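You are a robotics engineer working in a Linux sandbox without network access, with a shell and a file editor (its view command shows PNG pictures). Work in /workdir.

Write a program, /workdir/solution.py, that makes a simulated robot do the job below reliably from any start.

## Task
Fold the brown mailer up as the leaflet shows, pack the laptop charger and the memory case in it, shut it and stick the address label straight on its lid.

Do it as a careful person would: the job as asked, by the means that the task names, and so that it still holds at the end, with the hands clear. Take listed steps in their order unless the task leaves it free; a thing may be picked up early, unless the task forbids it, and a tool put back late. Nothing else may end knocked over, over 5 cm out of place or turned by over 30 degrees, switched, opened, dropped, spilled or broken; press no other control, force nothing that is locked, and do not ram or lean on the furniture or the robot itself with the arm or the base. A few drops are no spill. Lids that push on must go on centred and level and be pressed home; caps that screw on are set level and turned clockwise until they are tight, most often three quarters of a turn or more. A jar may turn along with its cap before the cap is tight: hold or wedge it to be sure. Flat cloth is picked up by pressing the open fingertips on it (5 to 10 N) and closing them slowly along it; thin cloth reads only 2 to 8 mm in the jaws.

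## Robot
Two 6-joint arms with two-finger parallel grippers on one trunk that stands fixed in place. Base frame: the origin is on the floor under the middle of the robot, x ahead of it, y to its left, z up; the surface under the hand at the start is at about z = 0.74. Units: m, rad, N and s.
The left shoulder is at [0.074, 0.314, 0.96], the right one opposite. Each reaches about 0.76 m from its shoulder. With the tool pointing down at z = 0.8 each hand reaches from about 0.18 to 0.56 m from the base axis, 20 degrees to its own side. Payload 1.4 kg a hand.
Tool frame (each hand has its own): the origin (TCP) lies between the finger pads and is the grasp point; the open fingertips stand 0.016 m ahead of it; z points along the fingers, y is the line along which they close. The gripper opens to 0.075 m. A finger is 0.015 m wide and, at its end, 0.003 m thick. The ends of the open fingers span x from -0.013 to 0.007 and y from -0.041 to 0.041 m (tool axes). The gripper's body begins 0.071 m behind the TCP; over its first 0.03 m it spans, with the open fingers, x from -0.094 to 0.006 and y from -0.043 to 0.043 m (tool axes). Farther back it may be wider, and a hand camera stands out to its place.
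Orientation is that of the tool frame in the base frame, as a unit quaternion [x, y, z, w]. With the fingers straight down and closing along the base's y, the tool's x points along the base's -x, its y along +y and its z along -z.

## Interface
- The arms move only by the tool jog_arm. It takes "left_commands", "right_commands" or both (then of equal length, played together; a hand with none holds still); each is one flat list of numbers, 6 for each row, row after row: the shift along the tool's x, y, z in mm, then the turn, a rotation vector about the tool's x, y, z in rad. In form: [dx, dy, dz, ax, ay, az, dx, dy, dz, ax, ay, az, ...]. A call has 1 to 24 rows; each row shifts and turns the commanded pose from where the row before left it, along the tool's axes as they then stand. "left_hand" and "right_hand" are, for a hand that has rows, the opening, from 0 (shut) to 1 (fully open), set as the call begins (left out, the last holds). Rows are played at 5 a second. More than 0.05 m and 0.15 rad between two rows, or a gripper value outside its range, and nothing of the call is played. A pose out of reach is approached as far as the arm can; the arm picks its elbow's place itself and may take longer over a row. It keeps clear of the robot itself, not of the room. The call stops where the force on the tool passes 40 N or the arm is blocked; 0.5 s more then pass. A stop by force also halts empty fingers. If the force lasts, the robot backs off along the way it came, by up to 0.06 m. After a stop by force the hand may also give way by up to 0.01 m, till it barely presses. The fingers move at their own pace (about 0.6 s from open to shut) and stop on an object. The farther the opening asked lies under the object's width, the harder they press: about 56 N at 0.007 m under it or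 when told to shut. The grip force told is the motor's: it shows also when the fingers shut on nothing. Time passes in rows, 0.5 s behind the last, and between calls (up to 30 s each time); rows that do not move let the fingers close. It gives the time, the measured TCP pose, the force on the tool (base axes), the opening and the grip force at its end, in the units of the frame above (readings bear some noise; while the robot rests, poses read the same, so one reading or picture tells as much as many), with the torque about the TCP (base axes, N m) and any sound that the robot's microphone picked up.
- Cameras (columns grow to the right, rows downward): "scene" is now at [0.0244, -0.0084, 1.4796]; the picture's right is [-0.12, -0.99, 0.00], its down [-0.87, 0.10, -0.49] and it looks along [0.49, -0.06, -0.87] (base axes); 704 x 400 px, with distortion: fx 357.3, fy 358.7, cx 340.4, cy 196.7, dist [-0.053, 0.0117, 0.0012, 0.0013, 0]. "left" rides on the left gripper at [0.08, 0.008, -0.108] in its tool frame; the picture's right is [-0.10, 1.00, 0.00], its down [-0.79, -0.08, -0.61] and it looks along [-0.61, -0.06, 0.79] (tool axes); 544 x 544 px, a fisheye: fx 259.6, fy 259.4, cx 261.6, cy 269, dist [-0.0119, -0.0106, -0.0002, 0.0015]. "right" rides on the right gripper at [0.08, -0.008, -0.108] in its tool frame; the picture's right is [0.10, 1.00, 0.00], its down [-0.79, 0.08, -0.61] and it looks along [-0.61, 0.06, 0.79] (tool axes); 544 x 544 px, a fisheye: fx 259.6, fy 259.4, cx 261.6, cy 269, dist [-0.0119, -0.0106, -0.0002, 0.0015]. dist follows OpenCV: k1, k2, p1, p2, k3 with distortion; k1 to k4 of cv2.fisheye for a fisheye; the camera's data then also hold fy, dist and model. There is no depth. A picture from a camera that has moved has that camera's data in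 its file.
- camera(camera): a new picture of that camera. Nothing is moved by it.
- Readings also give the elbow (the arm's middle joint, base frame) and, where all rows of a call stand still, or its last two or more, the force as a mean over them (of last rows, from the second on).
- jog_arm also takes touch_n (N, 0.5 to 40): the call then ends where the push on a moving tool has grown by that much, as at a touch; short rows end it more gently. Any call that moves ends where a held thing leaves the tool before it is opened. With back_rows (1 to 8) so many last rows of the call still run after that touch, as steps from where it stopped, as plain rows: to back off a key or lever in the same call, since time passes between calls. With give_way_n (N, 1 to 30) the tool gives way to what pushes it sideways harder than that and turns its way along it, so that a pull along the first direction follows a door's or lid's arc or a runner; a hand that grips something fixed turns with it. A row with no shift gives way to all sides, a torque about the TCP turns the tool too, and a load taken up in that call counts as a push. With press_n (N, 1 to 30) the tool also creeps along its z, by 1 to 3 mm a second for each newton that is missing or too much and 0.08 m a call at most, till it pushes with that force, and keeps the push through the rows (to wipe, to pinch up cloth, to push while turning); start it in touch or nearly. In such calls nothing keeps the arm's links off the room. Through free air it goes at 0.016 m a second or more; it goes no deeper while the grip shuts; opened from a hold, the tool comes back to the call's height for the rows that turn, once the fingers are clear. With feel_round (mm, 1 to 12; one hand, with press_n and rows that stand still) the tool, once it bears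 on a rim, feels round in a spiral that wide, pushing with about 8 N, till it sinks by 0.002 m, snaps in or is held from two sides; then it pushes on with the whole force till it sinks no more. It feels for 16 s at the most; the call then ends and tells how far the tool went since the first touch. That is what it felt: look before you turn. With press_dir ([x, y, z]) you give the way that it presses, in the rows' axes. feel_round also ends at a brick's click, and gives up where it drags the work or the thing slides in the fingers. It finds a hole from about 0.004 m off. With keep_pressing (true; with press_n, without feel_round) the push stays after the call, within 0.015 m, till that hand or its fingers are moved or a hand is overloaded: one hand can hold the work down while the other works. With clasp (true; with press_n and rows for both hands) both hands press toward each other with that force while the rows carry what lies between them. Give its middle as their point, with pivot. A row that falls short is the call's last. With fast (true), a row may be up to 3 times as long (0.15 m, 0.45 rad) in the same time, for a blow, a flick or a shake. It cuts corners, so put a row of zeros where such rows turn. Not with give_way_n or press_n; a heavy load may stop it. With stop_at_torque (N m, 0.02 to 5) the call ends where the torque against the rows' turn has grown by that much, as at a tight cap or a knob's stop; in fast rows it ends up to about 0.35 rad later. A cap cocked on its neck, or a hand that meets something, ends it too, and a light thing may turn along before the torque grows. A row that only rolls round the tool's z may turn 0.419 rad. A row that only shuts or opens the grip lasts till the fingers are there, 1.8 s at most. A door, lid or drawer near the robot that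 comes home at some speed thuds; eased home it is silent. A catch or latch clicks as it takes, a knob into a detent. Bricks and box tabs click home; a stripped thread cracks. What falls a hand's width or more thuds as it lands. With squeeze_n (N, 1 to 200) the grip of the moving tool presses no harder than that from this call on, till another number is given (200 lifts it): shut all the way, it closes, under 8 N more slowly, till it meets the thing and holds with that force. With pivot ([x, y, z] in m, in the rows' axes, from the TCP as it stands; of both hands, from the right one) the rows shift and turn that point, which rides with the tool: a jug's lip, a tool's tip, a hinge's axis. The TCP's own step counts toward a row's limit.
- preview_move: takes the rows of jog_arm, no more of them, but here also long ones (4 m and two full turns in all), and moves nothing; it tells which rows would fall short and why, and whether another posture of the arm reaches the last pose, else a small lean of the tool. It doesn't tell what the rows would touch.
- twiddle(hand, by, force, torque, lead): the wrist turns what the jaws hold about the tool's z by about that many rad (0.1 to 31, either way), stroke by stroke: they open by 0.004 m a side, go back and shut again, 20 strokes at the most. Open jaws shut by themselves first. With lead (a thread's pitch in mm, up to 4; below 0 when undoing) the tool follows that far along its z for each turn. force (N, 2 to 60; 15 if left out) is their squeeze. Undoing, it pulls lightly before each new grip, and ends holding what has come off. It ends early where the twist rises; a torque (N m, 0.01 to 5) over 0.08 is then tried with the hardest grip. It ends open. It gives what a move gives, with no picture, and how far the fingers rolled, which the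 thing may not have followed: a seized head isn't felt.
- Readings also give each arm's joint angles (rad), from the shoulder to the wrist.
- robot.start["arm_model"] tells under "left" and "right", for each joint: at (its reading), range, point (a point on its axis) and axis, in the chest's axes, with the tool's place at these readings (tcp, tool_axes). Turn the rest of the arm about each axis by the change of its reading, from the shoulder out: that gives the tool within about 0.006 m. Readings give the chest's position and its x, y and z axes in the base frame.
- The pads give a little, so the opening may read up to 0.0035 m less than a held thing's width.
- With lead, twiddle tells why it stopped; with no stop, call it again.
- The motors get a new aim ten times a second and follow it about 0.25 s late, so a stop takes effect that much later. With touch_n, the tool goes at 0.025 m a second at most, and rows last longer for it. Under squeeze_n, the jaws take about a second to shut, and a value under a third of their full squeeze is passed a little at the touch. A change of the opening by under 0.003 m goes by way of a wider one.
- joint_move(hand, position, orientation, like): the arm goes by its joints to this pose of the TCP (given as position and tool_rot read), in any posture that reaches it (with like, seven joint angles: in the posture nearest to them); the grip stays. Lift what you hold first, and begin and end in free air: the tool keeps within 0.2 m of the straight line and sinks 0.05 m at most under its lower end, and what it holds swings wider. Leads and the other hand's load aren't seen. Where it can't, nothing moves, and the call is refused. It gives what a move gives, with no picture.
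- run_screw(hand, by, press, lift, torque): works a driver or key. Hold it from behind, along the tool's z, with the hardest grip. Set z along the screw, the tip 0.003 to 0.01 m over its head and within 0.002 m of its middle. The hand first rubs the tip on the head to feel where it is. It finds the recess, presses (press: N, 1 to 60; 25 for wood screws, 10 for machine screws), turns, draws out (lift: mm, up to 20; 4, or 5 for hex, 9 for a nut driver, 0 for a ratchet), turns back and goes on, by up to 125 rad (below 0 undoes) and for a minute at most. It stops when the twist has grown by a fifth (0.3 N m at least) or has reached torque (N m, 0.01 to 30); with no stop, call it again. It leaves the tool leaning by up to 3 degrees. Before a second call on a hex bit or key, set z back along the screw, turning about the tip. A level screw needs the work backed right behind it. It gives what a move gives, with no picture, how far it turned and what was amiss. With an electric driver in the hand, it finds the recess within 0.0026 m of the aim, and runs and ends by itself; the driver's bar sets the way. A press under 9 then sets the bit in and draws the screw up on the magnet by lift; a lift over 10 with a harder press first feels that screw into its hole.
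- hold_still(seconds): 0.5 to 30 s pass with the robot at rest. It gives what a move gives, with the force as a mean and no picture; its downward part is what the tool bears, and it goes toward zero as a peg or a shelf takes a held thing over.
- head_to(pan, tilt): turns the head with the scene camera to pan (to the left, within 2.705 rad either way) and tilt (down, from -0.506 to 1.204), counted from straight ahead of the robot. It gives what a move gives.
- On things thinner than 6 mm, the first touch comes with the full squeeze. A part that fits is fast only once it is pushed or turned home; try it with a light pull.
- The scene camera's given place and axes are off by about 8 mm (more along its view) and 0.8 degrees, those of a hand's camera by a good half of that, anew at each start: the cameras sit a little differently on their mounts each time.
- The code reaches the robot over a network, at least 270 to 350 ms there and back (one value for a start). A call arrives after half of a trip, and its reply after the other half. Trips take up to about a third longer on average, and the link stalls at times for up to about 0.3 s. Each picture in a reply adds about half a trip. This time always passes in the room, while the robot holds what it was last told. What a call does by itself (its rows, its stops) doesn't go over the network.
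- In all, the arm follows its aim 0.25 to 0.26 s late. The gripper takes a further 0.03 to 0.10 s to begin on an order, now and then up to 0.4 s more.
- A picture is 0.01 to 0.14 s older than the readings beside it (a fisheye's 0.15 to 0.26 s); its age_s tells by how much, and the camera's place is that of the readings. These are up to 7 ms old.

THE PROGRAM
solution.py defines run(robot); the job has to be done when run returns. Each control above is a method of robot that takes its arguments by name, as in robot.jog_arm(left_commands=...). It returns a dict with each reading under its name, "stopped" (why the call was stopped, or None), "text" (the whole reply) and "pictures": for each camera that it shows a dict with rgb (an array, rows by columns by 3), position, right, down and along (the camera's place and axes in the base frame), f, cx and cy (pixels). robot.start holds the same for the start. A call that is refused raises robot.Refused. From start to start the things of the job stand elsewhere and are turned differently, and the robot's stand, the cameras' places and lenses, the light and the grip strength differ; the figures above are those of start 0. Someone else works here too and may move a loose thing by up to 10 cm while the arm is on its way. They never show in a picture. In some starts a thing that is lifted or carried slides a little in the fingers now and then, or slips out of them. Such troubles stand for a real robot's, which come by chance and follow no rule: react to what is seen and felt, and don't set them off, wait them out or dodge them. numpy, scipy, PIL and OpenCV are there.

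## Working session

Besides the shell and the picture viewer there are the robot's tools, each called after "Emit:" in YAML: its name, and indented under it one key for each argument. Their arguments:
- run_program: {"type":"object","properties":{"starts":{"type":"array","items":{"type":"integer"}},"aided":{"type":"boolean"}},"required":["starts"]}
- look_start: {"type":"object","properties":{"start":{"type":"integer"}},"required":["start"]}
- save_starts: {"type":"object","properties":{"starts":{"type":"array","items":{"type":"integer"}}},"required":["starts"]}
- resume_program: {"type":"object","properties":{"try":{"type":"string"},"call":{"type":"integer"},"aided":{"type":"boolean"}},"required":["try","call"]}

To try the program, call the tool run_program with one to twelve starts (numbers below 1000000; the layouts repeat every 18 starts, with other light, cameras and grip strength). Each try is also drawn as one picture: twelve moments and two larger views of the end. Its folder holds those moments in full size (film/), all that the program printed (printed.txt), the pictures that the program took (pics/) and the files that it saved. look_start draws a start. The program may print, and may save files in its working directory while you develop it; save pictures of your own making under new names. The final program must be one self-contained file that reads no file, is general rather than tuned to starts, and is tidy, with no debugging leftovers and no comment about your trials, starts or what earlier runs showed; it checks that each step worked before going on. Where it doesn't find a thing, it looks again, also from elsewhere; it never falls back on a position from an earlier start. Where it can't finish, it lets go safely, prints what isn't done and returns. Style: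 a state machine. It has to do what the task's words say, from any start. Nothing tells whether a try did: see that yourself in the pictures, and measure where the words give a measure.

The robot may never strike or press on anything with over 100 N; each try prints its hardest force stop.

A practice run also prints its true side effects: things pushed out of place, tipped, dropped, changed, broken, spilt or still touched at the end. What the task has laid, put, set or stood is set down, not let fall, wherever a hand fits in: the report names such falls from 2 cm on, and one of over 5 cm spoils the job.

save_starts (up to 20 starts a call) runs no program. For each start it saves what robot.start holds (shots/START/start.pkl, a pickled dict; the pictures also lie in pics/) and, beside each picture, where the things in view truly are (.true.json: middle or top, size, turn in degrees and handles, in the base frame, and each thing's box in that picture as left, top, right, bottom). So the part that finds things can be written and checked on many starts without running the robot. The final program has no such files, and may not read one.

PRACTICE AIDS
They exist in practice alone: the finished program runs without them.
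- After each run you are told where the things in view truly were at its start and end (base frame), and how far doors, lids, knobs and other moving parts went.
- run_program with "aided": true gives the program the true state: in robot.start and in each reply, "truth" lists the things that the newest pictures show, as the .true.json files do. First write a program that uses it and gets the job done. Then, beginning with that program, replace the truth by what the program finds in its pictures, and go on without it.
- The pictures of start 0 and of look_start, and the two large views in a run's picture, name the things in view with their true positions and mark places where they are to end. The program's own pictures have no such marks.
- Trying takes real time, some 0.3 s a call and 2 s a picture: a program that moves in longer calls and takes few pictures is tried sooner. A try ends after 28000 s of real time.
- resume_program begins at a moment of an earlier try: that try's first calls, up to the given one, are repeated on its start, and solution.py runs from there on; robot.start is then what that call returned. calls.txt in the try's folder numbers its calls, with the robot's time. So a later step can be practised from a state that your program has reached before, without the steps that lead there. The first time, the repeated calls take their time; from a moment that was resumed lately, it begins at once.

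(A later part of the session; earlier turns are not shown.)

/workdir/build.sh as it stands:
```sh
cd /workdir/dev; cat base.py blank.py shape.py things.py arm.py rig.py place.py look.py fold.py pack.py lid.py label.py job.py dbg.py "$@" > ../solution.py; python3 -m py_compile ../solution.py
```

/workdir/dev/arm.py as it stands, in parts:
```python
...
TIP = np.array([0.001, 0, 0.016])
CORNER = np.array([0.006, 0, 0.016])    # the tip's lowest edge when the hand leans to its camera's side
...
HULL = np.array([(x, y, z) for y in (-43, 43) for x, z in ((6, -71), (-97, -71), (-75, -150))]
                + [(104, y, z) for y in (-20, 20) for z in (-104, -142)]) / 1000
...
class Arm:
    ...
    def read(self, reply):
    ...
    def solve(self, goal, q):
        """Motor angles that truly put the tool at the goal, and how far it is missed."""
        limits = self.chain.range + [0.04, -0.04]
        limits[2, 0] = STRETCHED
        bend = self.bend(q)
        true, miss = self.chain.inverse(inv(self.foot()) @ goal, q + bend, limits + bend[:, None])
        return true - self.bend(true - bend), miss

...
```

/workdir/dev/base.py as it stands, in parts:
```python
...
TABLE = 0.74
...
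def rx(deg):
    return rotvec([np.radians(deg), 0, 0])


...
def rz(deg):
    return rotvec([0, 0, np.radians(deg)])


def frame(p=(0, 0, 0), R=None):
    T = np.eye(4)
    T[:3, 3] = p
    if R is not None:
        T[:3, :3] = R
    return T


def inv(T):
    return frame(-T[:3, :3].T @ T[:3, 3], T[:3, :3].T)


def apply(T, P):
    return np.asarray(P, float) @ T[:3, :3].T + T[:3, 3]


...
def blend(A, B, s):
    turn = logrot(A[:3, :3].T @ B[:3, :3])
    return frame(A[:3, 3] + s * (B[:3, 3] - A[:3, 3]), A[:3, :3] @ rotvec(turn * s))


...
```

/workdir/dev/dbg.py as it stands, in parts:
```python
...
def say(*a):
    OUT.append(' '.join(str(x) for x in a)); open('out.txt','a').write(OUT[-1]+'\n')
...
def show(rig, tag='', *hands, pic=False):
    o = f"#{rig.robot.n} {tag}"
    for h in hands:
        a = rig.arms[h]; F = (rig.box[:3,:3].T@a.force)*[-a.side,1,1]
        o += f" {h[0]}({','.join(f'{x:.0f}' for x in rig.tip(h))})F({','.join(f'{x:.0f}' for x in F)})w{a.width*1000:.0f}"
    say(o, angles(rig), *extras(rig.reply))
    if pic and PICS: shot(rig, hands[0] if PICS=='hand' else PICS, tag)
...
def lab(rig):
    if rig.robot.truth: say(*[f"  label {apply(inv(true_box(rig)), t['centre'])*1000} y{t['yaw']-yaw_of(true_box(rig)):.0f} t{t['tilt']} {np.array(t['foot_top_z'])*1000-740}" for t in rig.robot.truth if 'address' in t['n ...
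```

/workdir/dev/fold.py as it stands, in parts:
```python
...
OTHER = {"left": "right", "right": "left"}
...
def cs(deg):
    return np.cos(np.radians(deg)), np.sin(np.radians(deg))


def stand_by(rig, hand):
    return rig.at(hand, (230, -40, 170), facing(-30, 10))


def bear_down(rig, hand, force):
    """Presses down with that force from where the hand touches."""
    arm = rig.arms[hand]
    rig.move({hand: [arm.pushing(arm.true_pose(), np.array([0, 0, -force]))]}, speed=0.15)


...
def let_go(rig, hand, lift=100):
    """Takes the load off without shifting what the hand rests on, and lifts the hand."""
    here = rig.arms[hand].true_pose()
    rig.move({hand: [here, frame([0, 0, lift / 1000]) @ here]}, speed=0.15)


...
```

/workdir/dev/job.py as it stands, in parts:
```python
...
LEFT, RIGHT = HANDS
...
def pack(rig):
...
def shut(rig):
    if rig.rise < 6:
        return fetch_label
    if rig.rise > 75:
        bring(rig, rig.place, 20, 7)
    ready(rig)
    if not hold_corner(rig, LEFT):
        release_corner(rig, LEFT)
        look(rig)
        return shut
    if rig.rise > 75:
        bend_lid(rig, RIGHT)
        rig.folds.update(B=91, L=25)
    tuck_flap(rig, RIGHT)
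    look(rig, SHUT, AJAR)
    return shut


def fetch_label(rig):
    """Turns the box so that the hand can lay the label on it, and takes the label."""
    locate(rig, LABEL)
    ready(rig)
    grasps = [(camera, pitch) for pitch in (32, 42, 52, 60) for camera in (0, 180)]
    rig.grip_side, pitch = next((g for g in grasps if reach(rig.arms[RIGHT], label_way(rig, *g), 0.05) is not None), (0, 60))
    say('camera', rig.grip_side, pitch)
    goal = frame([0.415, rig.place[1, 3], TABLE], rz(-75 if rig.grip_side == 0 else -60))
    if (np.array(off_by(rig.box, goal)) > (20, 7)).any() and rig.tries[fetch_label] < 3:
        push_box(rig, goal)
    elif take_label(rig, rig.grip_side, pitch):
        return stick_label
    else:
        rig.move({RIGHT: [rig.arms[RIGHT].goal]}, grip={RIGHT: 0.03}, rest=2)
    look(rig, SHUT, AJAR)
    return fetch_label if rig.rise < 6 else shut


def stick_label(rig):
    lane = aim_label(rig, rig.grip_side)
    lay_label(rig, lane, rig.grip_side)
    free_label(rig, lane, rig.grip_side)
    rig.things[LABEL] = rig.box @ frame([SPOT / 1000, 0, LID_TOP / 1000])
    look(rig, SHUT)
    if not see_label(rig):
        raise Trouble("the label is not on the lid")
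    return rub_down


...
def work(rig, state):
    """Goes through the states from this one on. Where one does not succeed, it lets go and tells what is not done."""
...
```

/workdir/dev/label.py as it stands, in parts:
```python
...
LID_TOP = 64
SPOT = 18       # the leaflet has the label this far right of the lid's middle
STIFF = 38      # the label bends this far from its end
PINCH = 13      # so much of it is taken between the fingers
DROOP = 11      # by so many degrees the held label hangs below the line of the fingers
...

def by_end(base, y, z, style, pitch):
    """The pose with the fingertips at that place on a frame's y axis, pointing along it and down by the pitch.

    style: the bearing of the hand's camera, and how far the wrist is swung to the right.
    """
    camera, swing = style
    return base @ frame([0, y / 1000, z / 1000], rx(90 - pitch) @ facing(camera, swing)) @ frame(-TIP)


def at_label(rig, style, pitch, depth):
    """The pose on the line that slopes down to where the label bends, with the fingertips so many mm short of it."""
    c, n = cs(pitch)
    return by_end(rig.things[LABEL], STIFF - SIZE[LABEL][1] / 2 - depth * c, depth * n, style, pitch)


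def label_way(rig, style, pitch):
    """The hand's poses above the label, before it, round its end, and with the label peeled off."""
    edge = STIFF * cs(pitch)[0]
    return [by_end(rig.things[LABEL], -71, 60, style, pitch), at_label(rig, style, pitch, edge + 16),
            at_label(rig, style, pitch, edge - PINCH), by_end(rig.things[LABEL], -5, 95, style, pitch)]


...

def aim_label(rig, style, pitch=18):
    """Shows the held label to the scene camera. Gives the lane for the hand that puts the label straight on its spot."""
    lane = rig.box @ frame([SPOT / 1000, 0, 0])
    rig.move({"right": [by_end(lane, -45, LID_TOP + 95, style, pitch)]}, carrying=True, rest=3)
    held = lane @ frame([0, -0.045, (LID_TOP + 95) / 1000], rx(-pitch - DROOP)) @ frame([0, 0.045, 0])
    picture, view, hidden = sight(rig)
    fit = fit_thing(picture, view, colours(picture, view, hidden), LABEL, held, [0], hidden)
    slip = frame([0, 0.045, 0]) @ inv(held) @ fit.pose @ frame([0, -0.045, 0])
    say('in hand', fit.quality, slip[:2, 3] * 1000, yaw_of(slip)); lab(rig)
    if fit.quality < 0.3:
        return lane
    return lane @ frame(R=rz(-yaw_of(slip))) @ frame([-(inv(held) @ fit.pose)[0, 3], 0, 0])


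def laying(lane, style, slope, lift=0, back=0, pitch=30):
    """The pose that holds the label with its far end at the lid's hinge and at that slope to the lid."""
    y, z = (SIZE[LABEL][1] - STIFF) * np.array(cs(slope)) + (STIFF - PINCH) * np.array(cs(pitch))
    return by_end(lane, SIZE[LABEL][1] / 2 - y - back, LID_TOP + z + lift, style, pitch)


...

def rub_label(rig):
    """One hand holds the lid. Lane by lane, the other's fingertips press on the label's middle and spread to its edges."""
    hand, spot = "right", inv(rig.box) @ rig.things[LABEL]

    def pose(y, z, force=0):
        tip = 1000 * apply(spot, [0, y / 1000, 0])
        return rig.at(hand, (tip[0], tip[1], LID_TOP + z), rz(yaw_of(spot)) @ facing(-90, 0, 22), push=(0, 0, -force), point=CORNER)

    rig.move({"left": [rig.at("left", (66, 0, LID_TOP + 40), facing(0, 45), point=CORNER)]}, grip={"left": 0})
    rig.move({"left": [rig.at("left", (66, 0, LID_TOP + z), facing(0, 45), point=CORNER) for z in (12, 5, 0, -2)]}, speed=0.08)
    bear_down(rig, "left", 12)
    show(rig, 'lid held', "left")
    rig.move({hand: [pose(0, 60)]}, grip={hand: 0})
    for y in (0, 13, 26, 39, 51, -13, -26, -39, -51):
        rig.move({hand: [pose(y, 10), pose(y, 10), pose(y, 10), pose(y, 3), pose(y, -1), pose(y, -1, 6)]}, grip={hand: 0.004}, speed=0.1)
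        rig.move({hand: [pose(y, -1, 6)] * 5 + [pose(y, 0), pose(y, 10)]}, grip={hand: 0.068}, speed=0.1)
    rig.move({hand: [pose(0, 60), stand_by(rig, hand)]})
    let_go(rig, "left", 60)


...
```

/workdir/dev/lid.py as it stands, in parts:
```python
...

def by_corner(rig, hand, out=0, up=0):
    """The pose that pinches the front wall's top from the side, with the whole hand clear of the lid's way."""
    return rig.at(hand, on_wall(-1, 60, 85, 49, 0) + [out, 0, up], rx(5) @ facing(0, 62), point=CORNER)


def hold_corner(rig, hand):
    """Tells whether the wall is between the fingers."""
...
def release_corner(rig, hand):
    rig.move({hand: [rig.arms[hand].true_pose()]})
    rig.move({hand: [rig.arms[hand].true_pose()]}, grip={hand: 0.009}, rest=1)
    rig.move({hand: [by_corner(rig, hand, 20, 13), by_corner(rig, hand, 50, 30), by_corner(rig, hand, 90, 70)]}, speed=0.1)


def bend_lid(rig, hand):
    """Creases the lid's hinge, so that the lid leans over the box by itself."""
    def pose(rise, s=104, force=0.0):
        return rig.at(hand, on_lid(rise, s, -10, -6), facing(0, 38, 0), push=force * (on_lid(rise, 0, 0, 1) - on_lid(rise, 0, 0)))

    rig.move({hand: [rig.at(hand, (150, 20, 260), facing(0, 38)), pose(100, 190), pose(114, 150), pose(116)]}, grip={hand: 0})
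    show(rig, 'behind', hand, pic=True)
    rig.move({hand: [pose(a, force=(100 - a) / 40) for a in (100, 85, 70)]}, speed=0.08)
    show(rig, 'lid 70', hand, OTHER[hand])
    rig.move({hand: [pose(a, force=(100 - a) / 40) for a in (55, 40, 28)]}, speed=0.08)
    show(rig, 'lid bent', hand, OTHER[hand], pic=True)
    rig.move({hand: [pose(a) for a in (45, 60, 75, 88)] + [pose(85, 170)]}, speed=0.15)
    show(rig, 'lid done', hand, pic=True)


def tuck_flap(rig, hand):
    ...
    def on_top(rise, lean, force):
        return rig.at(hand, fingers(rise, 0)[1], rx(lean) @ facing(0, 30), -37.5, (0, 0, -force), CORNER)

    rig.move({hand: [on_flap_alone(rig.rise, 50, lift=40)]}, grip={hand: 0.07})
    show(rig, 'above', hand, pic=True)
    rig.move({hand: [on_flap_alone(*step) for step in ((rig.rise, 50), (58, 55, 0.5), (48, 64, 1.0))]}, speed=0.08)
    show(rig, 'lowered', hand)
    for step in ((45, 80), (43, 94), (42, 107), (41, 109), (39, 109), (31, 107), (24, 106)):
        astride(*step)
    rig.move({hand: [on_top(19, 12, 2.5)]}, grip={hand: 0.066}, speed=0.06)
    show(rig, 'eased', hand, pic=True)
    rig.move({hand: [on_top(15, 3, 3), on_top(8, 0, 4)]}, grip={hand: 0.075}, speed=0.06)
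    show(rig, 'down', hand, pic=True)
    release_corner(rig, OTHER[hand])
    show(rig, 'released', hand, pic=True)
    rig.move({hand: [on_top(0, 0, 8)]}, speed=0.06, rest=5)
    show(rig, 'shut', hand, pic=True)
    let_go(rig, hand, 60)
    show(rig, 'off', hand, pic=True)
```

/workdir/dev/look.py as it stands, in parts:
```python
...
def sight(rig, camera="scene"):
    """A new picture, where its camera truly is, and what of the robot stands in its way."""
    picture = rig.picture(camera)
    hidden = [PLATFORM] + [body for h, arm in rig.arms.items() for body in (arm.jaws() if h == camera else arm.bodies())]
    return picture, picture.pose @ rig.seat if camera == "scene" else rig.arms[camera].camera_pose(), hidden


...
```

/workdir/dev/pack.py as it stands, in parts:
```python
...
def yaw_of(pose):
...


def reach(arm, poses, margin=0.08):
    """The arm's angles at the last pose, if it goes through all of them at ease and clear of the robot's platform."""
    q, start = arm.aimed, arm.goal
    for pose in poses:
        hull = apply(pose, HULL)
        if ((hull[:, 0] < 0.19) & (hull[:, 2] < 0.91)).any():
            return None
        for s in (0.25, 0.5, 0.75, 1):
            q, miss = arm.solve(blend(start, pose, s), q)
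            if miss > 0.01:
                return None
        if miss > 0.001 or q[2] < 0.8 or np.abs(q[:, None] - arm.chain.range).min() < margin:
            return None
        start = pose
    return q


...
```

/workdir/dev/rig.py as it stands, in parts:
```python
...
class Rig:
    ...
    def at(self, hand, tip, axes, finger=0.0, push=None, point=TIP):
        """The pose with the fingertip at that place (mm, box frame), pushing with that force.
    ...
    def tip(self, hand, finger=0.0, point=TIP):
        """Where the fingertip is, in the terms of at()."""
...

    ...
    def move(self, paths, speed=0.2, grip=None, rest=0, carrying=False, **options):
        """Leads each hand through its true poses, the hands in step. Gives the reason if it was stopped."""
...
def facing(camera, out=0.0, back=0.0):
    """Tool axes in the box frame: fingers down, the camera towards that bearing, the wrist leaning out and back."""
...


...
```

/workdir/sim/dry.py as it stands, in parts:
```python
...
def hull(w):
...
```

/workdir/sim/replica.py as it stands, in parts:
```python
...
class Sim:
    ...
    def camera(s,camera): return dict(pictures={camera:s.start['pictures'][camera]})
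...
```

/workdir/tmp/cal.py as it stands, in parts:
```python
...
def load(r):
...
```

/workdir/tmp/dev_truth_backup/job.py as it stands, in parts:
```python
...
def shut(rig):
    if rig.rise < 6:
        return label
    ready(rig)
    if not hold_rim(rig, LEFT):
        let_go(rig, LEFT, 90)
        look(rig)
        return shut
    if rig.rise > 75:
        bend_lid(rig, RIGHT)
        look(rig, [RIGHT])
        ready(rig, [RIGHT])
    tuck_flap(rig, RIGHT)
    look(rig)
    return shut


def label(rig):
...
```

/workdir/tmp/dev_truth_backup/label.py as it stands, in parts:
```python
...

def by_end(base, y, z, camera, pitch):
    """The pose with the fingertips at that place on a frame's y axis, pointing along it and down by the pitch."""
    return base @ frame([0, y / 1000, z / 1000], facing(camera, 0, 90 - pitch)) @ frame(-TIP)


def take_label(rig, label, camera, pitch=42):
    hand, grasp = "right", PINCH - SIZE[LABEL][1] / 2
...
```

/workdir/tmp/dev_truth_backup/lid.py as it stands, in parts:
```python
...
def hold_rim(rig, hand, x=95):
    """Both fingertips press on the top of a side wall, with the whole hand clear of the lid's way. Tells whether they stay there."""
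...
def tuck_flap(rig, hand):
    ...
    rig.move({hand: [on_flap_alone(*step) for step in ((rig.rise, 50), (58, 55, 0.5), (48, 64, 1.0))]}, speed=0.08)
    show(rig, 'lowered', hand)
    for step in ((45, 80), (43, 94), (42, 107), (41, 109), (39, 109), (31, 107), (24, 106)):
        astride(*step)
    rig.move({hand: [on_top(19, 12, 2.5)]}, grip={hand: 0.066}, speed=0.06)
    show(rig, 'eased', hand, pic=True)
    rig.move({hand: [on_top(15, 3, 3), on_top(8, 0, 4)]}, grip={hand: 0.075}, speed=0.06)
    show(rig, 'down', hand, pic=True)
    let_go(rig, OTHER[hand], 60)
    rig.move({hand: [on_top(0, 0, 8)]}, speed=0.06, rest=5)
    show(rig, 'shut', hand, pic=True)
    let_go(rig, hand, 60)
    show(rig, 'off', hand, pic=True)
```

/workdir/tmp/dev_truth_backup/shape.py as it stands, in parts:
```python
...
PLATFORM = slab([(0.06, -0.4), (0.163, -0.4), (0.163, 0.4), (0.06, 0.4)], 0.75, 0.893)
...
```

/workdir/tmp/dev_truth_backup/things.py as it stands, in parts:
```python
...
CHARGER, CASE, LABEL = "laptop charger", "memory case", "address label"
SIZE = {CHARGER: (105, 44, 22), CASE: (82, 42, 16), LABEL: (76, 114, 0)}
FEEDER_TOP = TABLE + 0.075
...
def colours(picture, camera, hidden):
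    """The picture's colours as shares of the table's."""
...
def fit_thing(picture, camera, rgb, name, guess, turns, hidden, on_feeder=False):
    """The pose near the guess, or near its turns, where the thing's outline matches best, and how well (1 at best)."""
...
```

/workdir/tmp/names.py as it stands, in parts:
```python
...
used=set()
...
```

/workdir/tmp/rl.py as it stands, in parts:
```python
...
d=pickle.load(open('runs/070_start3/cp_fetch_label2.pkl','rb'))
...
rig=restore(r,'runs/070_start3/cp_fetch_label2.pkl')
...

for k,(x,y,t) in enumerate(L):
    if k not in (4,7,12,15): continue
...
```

```bash
cd /workdir; python3 - <<'E'
s=open('tmp/rl.py').read()
a=s.index('for k,(x,y,t)')
s=s[:a]+'''
def info(way):
    q=a.aimed; st=a.goal; worst=9; miss=0; cl=9; j=None
    for p in way:
        for t in (.25,.5,.75,1): q,m=a.solve(blend(st,p,t),q); miss=max(miss,m)
        st=p; mg=np.abs(q[:,None]-a.chain.range).min(1)
        if mg.min()<worst: worst=mg.min(); j=mg.argmin()
        h=apply(p,HULL); d=np.maximum(np.maximum(h[:,0]-.163,h[:,2]-.893),np.abs(h[:,1])-.4); cl=min(cl,d.min())
    return f"miss{miss*1000:.0f} j{j}:{worst*57:.0f} cl{cl*1000:.0f}"
for k,(x,y,t) in enumerate(L):
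    if k not in (7,): continue
    rig.things[LABEL]=frame([x,y,FEEDER_TOP],rz(t))
    for c in (0,180):
      for p in (32,42,55):
        print(c,p,[(w,info(label_way(rig,(c,w),p))) for w in (0,15,30,45,-30)])
for c in (0,180):
  for w in (0,30,45):
    o=[]
    for yaw in (-90,-75,-60):
        lane=frame([.415,.02,TABLE],rz(yaw))@frame([.018,0,0])
        o.append((yaw,info([by_end(lane,-45,LID_TOP+95,(c,w),18),laying(lane,(c,w),44),laying(lane,(c,w),0),laying(lane,(c,w),0,4,40)])))
    print(c,w,o)
'''
open('tmp/rl.py','w').write(s)
E
python3 tmp/rl.py
```

```text
0 32 [(0, 'miss16 j2:2 cl-15'), (15, 'miss61 j2:2 cl-4'), (30, 'miss77 j3:2 cl-9'), (45, 'miss64 j4:2 cl20'), (-30, 'miss10 j2:2 cl13')]
0 42 [(0, 'miss3 j5:2 cl11'), (15, 'miss13 j5:2 cl19'), (30, 'miss23 j5:2 cl3'), (45, 'miss34 j5:2 cl26'), (-30, 'miss3 j2:2 cl15')]
0 55 [(0, 'miss1 j5:2 cl32'), (15, 'miss11 j5:2 cl42'), (30, 'miss21 j5:2 cl30'), (45, 'miss31 j5:2 cl35'), (-30, 'miss0 j2:10 cl21')]
180 32 [(0, 'miss0 j2:6 cl10'), (15, 'miss0 j2:22 cl6'), (30, 'miss0 j4:27 cl6'), (45, 'miss0 j3:18 cl39'), (-30, 'miss49 j4:2 cl7')]
180 42 [(0, 'miss0 j2:13 cl28'), (15, 'miss0 j2:27 cl30'), (30, 'miss0 j4:35 cl21'), (45, 'miss0 j3:20 cl44'), (-30, 'miss55 j4:2 cl21')]
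180 55 [(0, 'miss0 j2:23 cl35'), (15, 'miss0 j2:36 cl57'), (30, 'miss0 j3:37 cl45'), (45, 'miss0 j3:18 cl58'), (-30, 'miss66 j4:2 cl26')]
0 0 [(-90, 'miss0 j4:25 cl6'), (-75, 'miss0 j2:36 cl-1'), (-60, 'miss0 j2:22 cl10')]
0 30 [(-90, 'miss0 j2:25 cl-8'), (-75, 'miss0 j2:16 cl10'), (-60, 'miss0 j2:14 cl45')]
0 45 [(-90, 'miss0 j3:7 cl2'), (-75, 'miss0 j3:4 cl31'), (-60, 'miss0 j2:18 cl71')]
180 0 [(-90, 'miss10 j5:2 cl6'), (-75, 'miss0 j5:9 cl10'), (-60, 'miss0 j2:14 cl12')]
180 30 [(-90, 'miss0 j3:8 cl4'), (-75, 'miss0 j3:8 cl9'), (-60, 'miss0 j2:25 cl36')]
180 45 [(-90, 'miss3 j3:2 cl2'), (-75, 'miss0 j3:8 cl25'), (-60, 'miss0 j4:31 cl64')]
```

```bash
cd /workdir; python3 - <<'E'
def sub(path, old, new, n=1):
    s=open(path).read(); assert s.count(old)>=1, (path, old); open(path,'w').write(s.replace(old,new) if n==0 else s.replace(old,new,n))
s=open('dev/label.py').read()
a=s.index('def by_end'); b=s.index('def at_label')
s=s[:a]+'''def by_end(base, y, z, camera, pitch):
    """The pose with the fingertips at that place on a frame's y axis, pointing along it and down by the pitch."""
    return base @ frame([0, y / 1000, z / 1000], facing(camera, 0, 90 - pitch)) @ frame(-TIP)


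'''+s[b:].replace('style','camera')
s=s.replace('laying(lane, camera, 0, 4, 40)','laying(lane, camera, 0, 6, 30)').replace('laying(lane, camera, 0, 48, 40)','laying(lane, camera, 0, 48, 25)')
open('dev/label.py','w').write(s)
sub('dev/pack.py','''        hull = apply(pose, HULL)
        if ((hull[:, 0] < 0.19) & (hull[:, 2] < 0.91)).any():''','''        if (np.abs(apply(pose, HULL)) < PLATFORM.max(0) + 0.023).all(1).any():''')
sub('dev/job.py','goal = frame([0.415,','goal = frame([0.42,')
E
cat > dev/x.py <<'E'
RESUME = '/workdir/runs/070_start*/cp_shut1.pkl'; PICS = 'scene'
def go(rig):
    work(rig, shut)
E
./build.sh x.py; python3 tmp/names.py; ls runs/070_start14 | head -5
```

```text
unused ['os', 'run']
calls.txt
cp_back_wall1.pkl
cp_back_wall2.pkl
cp_ears1.pkl
cp_ears2.pkl
```

Emit:
resume_program:
  try: "070_start14"
  call: 466
  aided: true

```text
start 14: the program ran to its end; ended at 1410 s after 139 calls; force stops 1, the hardest at 40 N; side effects: none; picture: runs/071_start14/film.png
truly, at the start (base frame, m): brown mailer middle [0.348, -0.074, 0.741], turned -61.0 degrees; laptop charger middle [0.4, 0.309, 0.751], turned 65.0 degrees; brown mailer inside top [0.352, -0.072, 0.743], turned -61.0 degrees; memory case middle [0.547, 0.222, 0.748], turned -37.0 degrees; address label middle [0.453, -0.389, 0.815], turned -107.0 degrees; brown mailer left back ear middle [0.368, 0.078, 0.741], turned to 0.0 degrees (shut 90.0, open 0.0); brown mailer left wall top middle [0.267, 0.07, 0.741], turned to 0.0 degrees (shut 90.0, open 0.0); brown mailer left inner wall middle [0.25, 0.1, 0.741], turned to 0.0 degrees (shut 90.0, open 0.0); brown mailer left outer wall middle [0.284, 0.039, 0.741], turned to 0.0 degrees (shut 90.0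, open 0.0); brown mailer front wall middle [0.267, -0.119, 0.741], turned to 0.0 degrees (shut 90.0, open 0.0); brown mailer right front ear middle [0.328, -0.226, 0.741], turned to -0.0 degrees (shut 90.0, open 0.0); brown mailer left lid wing middle [0.456, 0.113, 0.741], turned to 0.0 degrees (shut 90.0, open 0.0); brown mailer right outer wall middle [0.412, -0.187, 0.741], turned to 0.0 degrees (shut 90.0, open 0.0); brown mailer left front ear middle [0.208, -0.012, 0.741], turned to -0.0 degrees (shut 90.0, open 0.0); brown mailer back wall middle [0.429, -0.028, 0.741], turned to -0.0 degrees (shut 90.0, open 0.0); brown mailer right wall top middle [0.429, -0.218, 0.741], turned to 0.0 degrees (shut 90.0, open 0.0)
truly, at the end (base frame, m): brown mailer middle [0.428, 0.029, 0.741], turned -75.0 degrees; laptop charger middle [0.445, 0.051, 0.754], turned -75.0 degrees; brown mailer inside top [0.432, 0.03, 0.743], turned -75.0 degrees; memory case middle [0.413, -0.007, 0.751], turned -75.0 degrees; address label middle [0.441, 0.014, 0.804], turned -75.0 degrees; red plug middle [0.269, 0.465, 0.745], turned -90.0 degrees; red lead middle [0.42, 0.465, 0.743]; yellow plug middle [0.268, 0.575, 0.746], turned -90.0 degrees; label feeder middle [0.477, -0.397, 0.777], turned -107.0 degrees; yellow lead middle [0.42, 0.575, 0.743]; orange plug middle [0.27, 0.63, 0.744], turned -90.0 degrees; new keyboard middle [0.41, -0.615, 0.751], turned 0.0 degrees; orange lead middle [0.42, 0.628, 0.743]; brown mailer left wall top middle [0.404, 0.121, 0.805], turned to 78.0 degrees (shut 90.0, open 0.0); red plug middle [0.572, 0.465, 0.745], turned -90.0 degrees; brown mailer left front ear middle [0.368, 0.112, 0.775], turned to 89.8 degrees (shut 90.0, open 0.0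)
truly, parts that move: brown mailer left back ear turns from 90 (shut) to 0 (open) degrees: 0 at the start, -8.3 to 148.4 on the way, 89.6 at the end; brown mailer left wall top turns from 90 (shut) to 0 (open) degrees: 0 at the start, -1.2 to 80.6 on the way, 78 at the end; brown mailer left inner wall turns from 90 (shut) to 0 (open) degrees: 0 at the start, 0 to 123.3 on the way, 101.2 at the end; brown mailer left outer wall turns from 90 (shut) to 0 (open) degrees: 0 at the start, -0.1 to 92.2 on the way, 89.7 at the end; brown mailer front wall turns from 90 (shut) to 0 (open) degrees: 0 at the start, 0 to 136.7 on the way, 83.6 at the end; brown mailer right front ear turns from 90 (shut) to 0 (open) degrees: -0 at the start, -4.1 to 160 on the way, 89.8 at the end; brown mailer left lid wing turns from 90 (shut) to 0 (open) degrees: 0 at the start, 0 to 172 on the way, 93.6 at the end; brown mailer right outer wall turns from 90 (shut) to 0 (open) degrees: 0 at the start, -0.1 to 90.7 on the way, 89.7 at the end
The mailer is folded, packed, shut and labelled.
```

```bash
cd /workdir; cat > tmp/o.sh <<'E'
grep -vE "resync|dwelt" runs/$1/out.txt | cut -c1-200 | sed -E 's/ (l|r)(be|fe|i|o|t)=[0-9]+(\/[0-9]+)?//g; s/np.float64\(([0-9]+\.[0-9])[0-9e-]*\)/\1/g; s/(\.[0-9]{2})[0-9]{4,}/\1/g'
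E
chmod +x tmp/o.sh; tmp/o.sh 071_start14 | sed -E 's/ F=8[0-9]//'
```

```text
resumed 466 1154.3 1154.7 0.00
MARK shut2 466 t 1154.3 01:19:10
#471 corner [ 60.8 -67.   48.1] 0.0024 l(58,-67,52)F(2,-2,8)w2 B=84 L=-5 lw=94 rw=95 |363,22,-89
#473 behind r(-11,120,152)F(-2,6,1)w0 B=84 L=-5 T=51 lw=94 rw=95 |363,22,-89
#475 lid 70 r(-12,44,164)F(-1,5,0)w0 l(59,-67,53)F(0,-0,7)w2 B=90 L=12 T=51 lw=94 rw=95 |363,22,-89
#476 lid bent r(-19,14,140)F(-0,6,3)w0 l(59,-67,53)F(1,-0,6)w2 B=91 L=31 T=50 lw=94 rw=95 |363,22,-89
#478 lid done r(-12,60,232)F(1,-2,-4)w0 B=91 L=14 T=50 lw=94 rw=95 |363,22,-89
#480 above r(-21,1,225)F(-4,7,2)w70 B=91 L=14 T=50 lw=94 rw=95 |363,22,-89
#482 lowered r(-22,-16,149)F(-3,3,2)w70 B=91 L=24 T=50 lw=94 rw=95 |363,22,-89
#483 45 80 [-15.  -58.9 125.8] [-20.1 -47.4 151. ] r(-24,-11,150)F(1,-0,10)w71 B=91 L=22 T=50 lw=94 rw=95 |363,22,-89
#485 43 94 [-15.  -54.1 113.9] [-27.3 -29.4 115.6] r(-32,3,121)F(6,1,10)w66 B=91 L=17 T=61 lw=94 rw=95 |363,22,-89
#486 42 107 [-15.  -47.1 106.7] [-26.3 -22.  108.8] r(-31,5,117)F(3,5,7)w59 B=91 L=17 T=70 lw=94 rw=95 |362,22,-89
#487 41 109 [-15.  -46.5 104.2] [-26.8 -22.5 107.4] r(-31,4,116)F(0,8,6)w59 B=91 L=18 T=70 lw=94 rw=95 |362,22,-89
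#488 39 109 [-15.  -47.8 100.4] [-25.3 -28.  105.7] r(-29,-1,115)F(3,9,6)w58 B=91 L=19 T=70 lw=94 rw=95 |357,20,-90
#489 31 107 [-15.  -53.2  85.3] [-26.2 -34.   94.6] r(-30,-8,107)F(2,9,7)w59 B=91 L=27 T=69 lw=94 rw=95 |357,20,-90
#490 24 106 [-15.  -55.7  71.3] [-27.  -37.4  84.8] r(-30,-13,101)F(1,9,7)w60 B=91 L=33 T=69 lw=94 rw=95 |356,19,-90
#491 eased r(-31,-12,106)F(4,-2,7)w67 B=91 L=29 T=69 lw=94 rw=95 |355,19,-90
#493 down r(-32,-12,107)F(4,-1,15)w75 B=91 L=26 T=61 lw=94 rw=95 |355,19,-90
#497 released r(-32,-12,107)F(3,-1,14)w75 B=91 L=26 T=61 lw=94 rw=95 |355,20,-90
#499 shut r(-33,-10,104)F(5,-2,22)w75 B=91 L=30 T=61 lw=94 rw=95 |356,20,-90 tilt3
#501 off r(-31,-12,156)F(1,-2,-2)w75 B=91 L=16 T=51 lw=94 rw=95 |351,21,-89
#504 look q0.88 |349,17,-91 err0,-1,0.0 B=87 L=21 T=47 lw=92/94 rw=91
MARK shut3 504 t 1211.4 01:21:42
#509 corner [ 60.4 -65.4  47.6] 0.0024 l(58,-66,52)F(1,1,8)w2 B=91 L=15 T=51 lw=94 rw=94 |351,17,-90
#511 above r(-16,21,236)F(4,-4,-4)w70 B=91 L=15 T=51 lw=94 rw=94 |351,17,-90
#513 lowered r(-19,-21,149)F(4,-1,1)w70 B=91 L=34 T=78 lw=94 rw=94 |351,17,-90
#514 45 80 [-15.  -58.9 125.8] [-19.2 -57.  132.2] r(-24,-21,129)F(-2,3,3)w72 B=91 L=38 T=86 lw=94 rw=94 |351,17,-90
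#515 43 94 [-15.  -54.1 113.9] [-17.6 -53.2 114.5] r(-22,-21,117)F(-3,2,4)w64 B=91 L=45 T=99 lw=94 rw=94 |351,17,-90
#516 42 107 [-15.  -47.1 106.7] [-16.6 -50.7 104.8] r(-21,-22,110)F(-1,1,2)w58 B=91 L=51 T=103 lw=94 rw=94 |351,17,-90
#518 41 109 [-15.  -46.5 104.2] [-16.4 -50.3 104. ] r(-21,-23,110)F(-1,-2,3)w54 B=91 L=51 T=103 lw=94 rw=94 |351,17,-90
#519 39 109 [-15.  -47.8 100.4] [-14.2 -50.   97.8] r(-19,-23,104)F(-2,0,4)w56 B=91 L=54 T=105 lw=94 rw=94 |351,17,-90
#520 31 107 [-15.  -53.2  85.3] [-12.8 -51.3  83.8] r(-17,-25,94)F(-1,-0,2)w57 B=91 L=59 T=108 lw=94 rw=94 |351,17,-90
#521 24 106 [-15.  -55.7  71.3] [-12.7 -52.9  70.3] r(-17,-27,84)F(-2,-1,2)w57 B=91 L=66 T=107 lw=94 rw=94 |351,17,-90
#522 eased r(-20,-30,86)F(1,0,1)w66 B=91 L=64 T=103 lw=94 rw=94 |351,17,-90
#524 down r(-24,-29,88)F(3,-3,7)w75 B=91 L=64 T=103 lw=94 rw=94 |351,17,-90
#528 released r(-29,-30,86)F(1,-0,6)w75 B=91 L=65 T=98 lw=94 rw=94 |343,28,-98
#530 shut r(-26,-37,64)F(-1,3,7)w75 B=91 L=91 T=88 lw=94 rw=94 |342,28,-98
#532 off r(-25,-36,123)F(0,-0,-2)w75 B=91 L=91 T=88 lw=94 rw=94 |342,28,-98
#535 look q0.99 |342,28,-98 err0,0,0.5 B=91 L=91 T=90 lw=92 rw=91
MARK shut4 535 t 1261.2 01:23:51
MARK fetch_label1 535 t 1261.2 01:23:51
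  addres 454,-392,-107 err[ 0.7 -2.9] -0 z0.815 t0
camera 0 32
#541 look q0.99 |428,27,-76 err-0,0,0.3 B=91 L=91 T=90 lw=91 rw=91
MARK fetch_label2 541 t 1280.2 01:24:23
  addres 454,-391,-107 err[ 0.8 -2.5] -0 z0.815 t0
camera 0 32
close address label 0.67 (3.5, 1.2)
  addres 450,-392,-107 err[-3.2 -3.3] -0 z0.815 t0
#546 at label r(395,-112,85)F(-1,-0,-0)w51 B=91 L=91 T=88 lw=94 rw=94 |428,27,-76
#554 pinched [ 1.9  0.9 -0.4] 0.0001 r(392,-118,88)F(0,-1,-0)w0 B=91 L=91 T=88 lw=94 rw=94 |428,27,-76
#556 peeled r(410,-86,170)F(-1,0,-1)w0 B=91 L=91 T=88 lw=94 rw=94 |428,27,-76
  label [421.1 -51.4 141. ] y-31 t44 [103. 178.]
close address label 0.29 (61.7, 21.0)
MARK stick_label1 558 t 1306.7 01:25:12
in hand 0.87 [-5.  10.6] 2.26e-15
  label [ 11.4   0.2 136. ] y1 t33 [108. 164.]
#561 over r(24,-18,135)F(-2,-1,4)w0 B=91 L=91 T=88 lw=94 rw=94 |428,27,-76
  label [ 16.   18.7 104. ] y1 t43 [ 67. 140.]
#564 laid r(24,-38,77)F(-1,-0,2)w0 B=91 L=91 T=88 lw=94 rw=94 |428,27,-76
  label [17.2 11.2 73. ] y1 t3 [63. 83.]
#568 pinned l(-19,-5,66)F(1,-1,6)w0 B=91 L=91 T=88 lw=94 rw=94 |428,27,-76
  label [18.2 10.9 73. ] y1 t2 [63. 82.]
#570 opened r(25,-40,75)F(-1,0,-1)w8 B=91 L=91 T=88 lw=94 rw=94 |427,27,-76
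  label [17.9 10.  70. ] y1 t2 [63. 76.]
#572 drawn r(25,-69,80)F(-1,1,-1)w8 B=91 L=91 T=88 lw=94 rw=94 |427,27,-76
  label [17.7  9.  64. ] y1 t2 [62. 67.]
#578 look q0.99 |428,27,-76 err-0,1,0.3 B=91 L=92 T=90 lw=90 rw=91
on lid 0.94 [18.4  9. ] 1.79e-15
  label [17.7  9.  64. ] y1 t2 [62. 67.]
MARK rub_down1 578 t 1341.8 01:26:41
#582 lid held l(64,2,64)F(1,0,14)w0 B=91 L=91 T=88 lw=94 rw=94 |427,27,-76
#605 look q0.99 |428,29,-76 err-0,0,-0.5 B=91 L=92 T=90 lw=90 rw=91
on lid 0.94 [18.6  9.6] 0.40
  label [17.9  8.7 64. ] y0 t2 [62. 67.]
```

```bash
cd /workdir; cat tmp/pv.py; python3 - <<'E'
import pickle,cv2,numpy as np
L=pickle.load(open('runs/071_start14/log.pkl','rb'))['log']
print([(e['n'],e['cam'][0],e['tag'][:8]) for e in L][:60])
def g(n): return next(e for e in L if e['n']==n)['pic']['rgb']
a=[cv2.resize(g(n)[110:330,200:460],None,fx=2.2,fy=2.2,interpolation=cv2.INTER_CUBIC) for n in (477,525)]
b=cv2.resize(g(558)[180:420,150:400],(484*250//240,484),interpolation=cv2.INTER_CUBIC)
cv2.imwrite('tmp/a.png',np.hstack(a+[b])[...,::-1])
E
```

```text
import sys,pickle; sys.path.insert(0,'/workdir')
from solution import *
ims=[]
for a in sys.argv[1:]:
    run,ns=a.split(':'); d=pickle.load(open(f'/workdir/runs/{run}/log.pkl','rb'))
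    for n in map(int,ns.split(',')):
        e=min(d['log'],key=lambda e:abs(e['n']-n)); P=Picture(e['pic'])
        if e['cam']=='scene':
            v=View(P,P.pose,apply(e['box'],[0,0.0,0.05]),0.19,0.001); im=sample(P.rgb,v.uv)
        else: im=cv2.resize(P.rgb,(380,380))
        im=np.clip(im*(200/np.percentile(im,85)),0,255).astype(np.uint8)
        ims.append(cv2.putText(im,f"{run} {e['n']} {e['tag']}",(5,20),0,0.5,(255,0,0),2))
ims+=[ims[0]*0]*(-len(ims)%4); cv2.imwrite('/workdir/tmp/a.png',np.vstack([np.hstack(ims[i:i+4]) for i in range(0,len(ims),4)])[...,::-1])
[(472, 's', 'corner ['), (474, 's', 'behind'), (477, 's', 'lid bent'), (479, 's', 'lid done'), (481, 's', 'above'), (492, 's', 'eased'), (494, 's', 'down'), (498, 's', 'released'), (500, 's', 'shut'), (502, 's', 'off'), (504, 's', 'look'), (510, 's', 'corner ['), (512, 's', 'above'), (523, 's', 'eased'), (525, 's', 'down'), (529, 's', 'released'), (531, 's', 'shut'), (533, 's', 'off'), (535, 's', 'look'), (541, 's', 'look'), (544, 'r', 'look_clo'), (547, 's', 'at label'), (555, 's', 'pinched '), (557, 's', 'peeled'), (558, 'r', 'look_clo'), (560, 's', 'aim_labe'), (562, 's', 'over'), (565, 's', 'laid'), (569, 's', 'pinned'), (571, 's', 'opened'), (573, 's', 'drawn'), (578, 's', 'look'), (605, 's', 'look')]
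```

View /workdir/tmp/a.png

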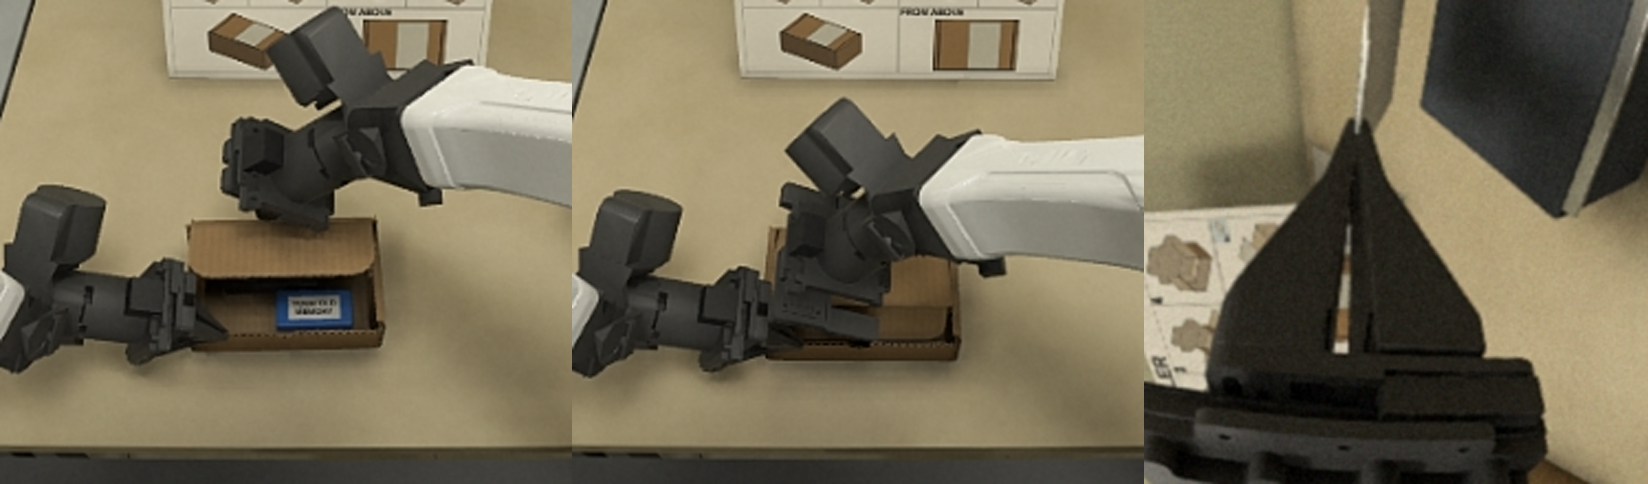

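```bash
cd /workdir; python3 - <<'E'
def sub(path, old, new, n=1):
    s=open(path).read(); assert s.count(old)>=1, (path, old); open(path,'w').write(s.replace(old,new) if n==0 else s.replace(old,new,n))
s=open('dev/lid.py').read()
a=s.index('def by_corner'); b=s.index('def bend_lid')
s=s[:a]+'''def hold_rim(rig, hand):
    """Presses on a side wall's top, out of the wing's way: with one tip ahead of it, and one on the wall's outer edge.

    Tells whether the tips stay there.
    """
    def pose(x, z):
        return rig.at(hand, (x, -21, z), rz(-4.5) @ facing(0, 56), point=CORNER)

    x = 97
    rig.move({hand: [pose(x, 100)]}, grip={hand: 0.07})
    for z in (78, 72):
        rig.move({hand: [pose(x, z)]}, speed=0.06, rest=2)
        show(rig, f'rim {rig.tip(hand, point=CORNER)}', hand)
        x += 0.8 * (97 - rig.tip(hand, point=CORNER)[0])
    rig.move({hand: [pose(x, z) for z in (68, 65, 62)]}, speed=0.1)
    show(rig, f'rim {rig.tip(hand, point=CORNER)}', hand)
    bear_down(rig, hand, 16)
    show(rig, f'rim held {rig.tip(hand, 35, CORNER)} {rig.tip(hand, -35, CORNER)}', hand, pic=True)
    return rig.tip(hand, point=CORNER)[2] > 53


'''+s[b:]
s=s.replace('''    release_corner(rig, OTHER[hand])
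    show(rig, 'released', hand, pic=True)
''','')
s=s.replace('''    rig.move({hand: [on_top(15, 3, 3),''','''    let_go(rig, OTHER[hand], 60)
    rig.move({hand: [on_top(15, 3, 3),''')
open('dev/lid.py','w').write(s)
sub('dev/job.py','''    if not hold_corner(rig, LEFT):
        release_corner(rig, LEFT)''','''    if not hold_rim(rig, LEFT):
        let_go(rig, LEFT, 90)''')
s=open('dev/label.py').read()
s=s.replace('PINCH = 13 ','PINCH = 17 ')
a=s.index('def aim_label'); b=s.index('def rub_label')
s=s[:a]+'''def aim_label(rig, camera, pitch=18):
    """Shows the held label to the scene camera. Gives the hand's poses that lay it straight on its spot."""
    spot = rig.box @ frame([SPOT / 1000, 0, 0])
    rig.move({"right": [by_end(spot, -45, LID_TOP + 95, camera, pitch)]}, carrying=True, rest=3)
    tips = spot @ frame([0, -0.045, (LID_TOP + 95) / 1000], rx(-pitch - DROOP))
    picture, view, hidden = sight(rig)
    fit = fit_thing(picture, view, colours(picture, view, hidden), LABEL, tips @ frame([0, 0.047, 0]), [0], hidden)
    held = inv(fit.pose) @ tips if fit.quality > 0.3 else frame([0, -0.047, 0])
    say('in hand', fit.quality, held[:2, 3] * 1000, yaw_of(held)); lab(rig)
    lane, free = spot @ frame([held[0, 3], 0, 0], rz(yaw_of(held))), np.clip(-1000 * held[1, 3], 38, 57) + STIFF - SIZE[LABEL][1] / 2

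    def laying(slope, lift=0, back=0):
        """With the label's far end at the lid's hinge, and the label at that slope to the lid."""
        y, z = (SIZE[LABEL][1] - STIFF) * np.array(cs(slope)) + free * np.array(cs(30))
        return by_end(lane, SIZE[LABEL][1] / 2 - y - back, LID_TOP + z + lift, camera, 30)

    return laying


def lay_label(rig, laying):
    """Sets the far end down at the hinge and swings the held end down onto the lid."""
    rig.move({"right": [laying(44, 30), laying(44, 8)]}, carrying=True)
    show(rig, 'over', "right", pic=True); lab(rig)
    rig.move({"right": [laying(44, -3)]}, speed=0.03, carrying=True)
    rig.move({"right": [laying(slope, -2) for slope in np.linspace(44, 1, 6)]}, speed=0.05, carrying=True)
    show(rig, 'laid', "right", pic=True); lab(rig)


def free_label(rig, laying):
    """One hand pins the label down while the other opens and peels its finger off the glue."""
    def pin(y, z, force=0):
        return rig.at("left", (-SPOT, y, LID_TOP + z), facing(0, 35), push=(0, 0, -force), point=CORNER)

    rig.move({"left": [pin(30, 40)]}, grip={"left": 0})
    rig.move({"left": [pin(30, 8), pin(30, 0), pin(30, 0, 5)]}, speed=0.06)
    rig.move({"left": [pin(30, 6), pin(-5, 8), pin(-5, 0), pin(-5, 0, 6)]}, speed=0.06)
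    show(rig, 'pinned', "left", pic=True); lab(rig)
    rig.move({"right": [laying(0, 0, 1)]}, grip={"right": 0.008}, rest=2)
    show(rig, 'opened', "right", pic=True); lab(rig)
    rig.move({"right": [laying(0, 2, 14), laying(0, 6, 30)]}, speed=0.03)
    show(rig, 'drawn', "right", pic=True); lab(rig)
    rig.move({"right": [laying(0, 48, 25), stand_by(rig, "right")]})
    let_go(rig, "left", 40)
    rig.move({"left": [stand_by(rig, "left")]})


'''+s[b:]
open('dev/label.py','w').write(s)
sub('dev/job.py','''    lane = aim_label(rig, rig.grip_side)
    lay_label(rig, lane, rig.grip_side)
    free_label(rig, lane, rig.grip_side)''','''    laying = aim_label(rig, rig.grip_side)
    lay_label(rig, laying)
    free_label(rig, laying)''')
E
sed -i "s/PICS = 'scene'/PICS = 'hand'/" dev/x.py; ./build.sh x.py; python3 tmp/names.py
```

```text
unused ['os', 'run']
```

Emit:
resume_program:
  try: "070_start14"
  call: 466
  aided: true

```text
start 14: the program ran to its end; ended at 1435 s after 180 calls; force stops 0; side effects: none; picture: runs/072_start14/film.png
truly, at the start (base frame, m): brown mailer middle [0.348, -0.074, 0.741], turned -61.0 degrees; laptop charger middle [0.4, 0.309, 0.751], turned 65.0 degrees; brown mailer inside top [0.352, -0.072, 0.743], turned -61.0 degrees; memory case middle [0.547, 0.222, 0.748], turned -37.0 degrees; address label middle [0.453, -0.389, 0.815], turned -107.0 degrees; brown mailer left back ear middle [0.368, 0.078, 0.741], turned to 0.0 degrees (shut 90.0, open 0.0); brown mailer left wall top middle [0.267, 0.07, 0.741], turned to 0.0 degrees (shut 90.0, open 0.0); brown mailer left inner wall middle [0.25, 0.1, 0.741], turned to 0.0 degrees (shut 90.0, open 0.0); brown mailer left outer wall middle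 [0.284, 0.039, 0.741], turned to 0.0 degrees (shut 90.0, open 0.0); brown mailer front wall middle [0.267, -0.119, 0.741], turned to 0.0 degrees (shut 90.0, open 0.0); brown mailer right front ear middle [0.328, -0.226, 0.741], turned to -0.0 degrees (shut 90.0, open 0.0); brown mailer left lid wing middle [0.456, 0.113, 0.741], turned to 0.0 degrees (shut 90.0, open 0.0); brown mailer right outer wall middle [0.412, -0.187, 0.741], turned to 0.0 degrees (shut 90.0, open 0.0); brown mailer left front ear middle [0.208, -0.012, 0.741], turned to -0.0 degrees (shut 90.0, open 0.0); brown mailer back wall middle [0.429, -0.028, 0.741], turned to -0.0 degrees (shut 90.0, open 0.0); brown mailer right wall top middle [0.429, -0.218, 0.741], turned to 0.0 degrees (shut 90.0, open 0.0)
truly, at the end (base frame, m): brown mailer middle [0.381, 0.026, 0.741], turned -78.0 degrees; laptop charger middle [0.399, 0.046, 0.754], turned -79.0 degrees; brown mailer inside top [0.385, 0.027, 0.743], turned -78.0 degrees; memory case middle [0.363, -0.009, 0.751], turned -79.0 degrees; address label middle [0.453, -0.389, 0.815], turned -107.0 degrees; red plug middle [0.269, 0.465, 0.745], turned -90.0 degrees; red lead middle [0.42, 0.465, 0.743]; yellow plug middle [0.268, 0.575, 0.746], turned -90.0 degrees; label feeder middle [0.477, -0.397, 0.777], turned -107.0 degrees; orange plug middle [0.27, 0.63, 0.744], turned -90.0 degrees; yellow lead middle [0.42, 0.575, 0.743]; new keyboard middle [0.41, -0.615, 0.751], turned 0.0 degrees; orange lead middle [0.42, 0.628, 0.743]; brown mailer left wall top middle [0.361, 0.119, 0.805], turned to 77.9 degrees (shut 90.0, open 0.0); brown mailer left lid wing middle [0.364, 0.109, 0.822], turned to 93.7 degrees (shut 90.0, open 0.0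); brown mailer left outer wall middle [0.36, 0.122, 0.773], turned to 89.7 degrees (shut 90.0, open 0.0)
truly, parts that move: brown mailer left back ear turns from 90 (shut) to 0 (open) degrees: 0 at the start, 0 to 90.9 on the way, 90 at the end; brown mailer left wall top turns from 90 (shut) to 0 (open) degrees: 0 at the start, 0 to 78.7 on the way, 77.9 at the end; brown mailer left inner wall turns from 90 (shut) to 0 (open) degrees: 0 at the start, 0 to 101.3 on the way, 101.3 at the end; brown mailer left outer wall turns from 90 (shut) to 0 (open) degrees: 0 at the start, 0 to 90.5 on the way, 89.7 at the end; brown mailer front wall turns from 90 (shut) to 0 (open) degrees: 0 at the start, 0 to 83.9 on the way, 83.8 at the end; brown mailer right front ear turns from 90 (shut) to 0 (open) degrees: -0 at the start, -0 to 89.5 on the way, 89.5 at the end; brown mailer left lid wing turns from 90 (shut) to 0 (open) degrees: 0 at the start, 0 to 93.9 on the way, 93.7 at the end; brown mailer right outer wall turns from 90 (shut) to 0 (open) degrees: 0 at the start, 0 to 89.7 on the way, 89.7 at the end
Stopped: shutting the lid does not succeed. Not done: shutting the lid; taking the label; sticking the label on; rubbing the label down.
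```

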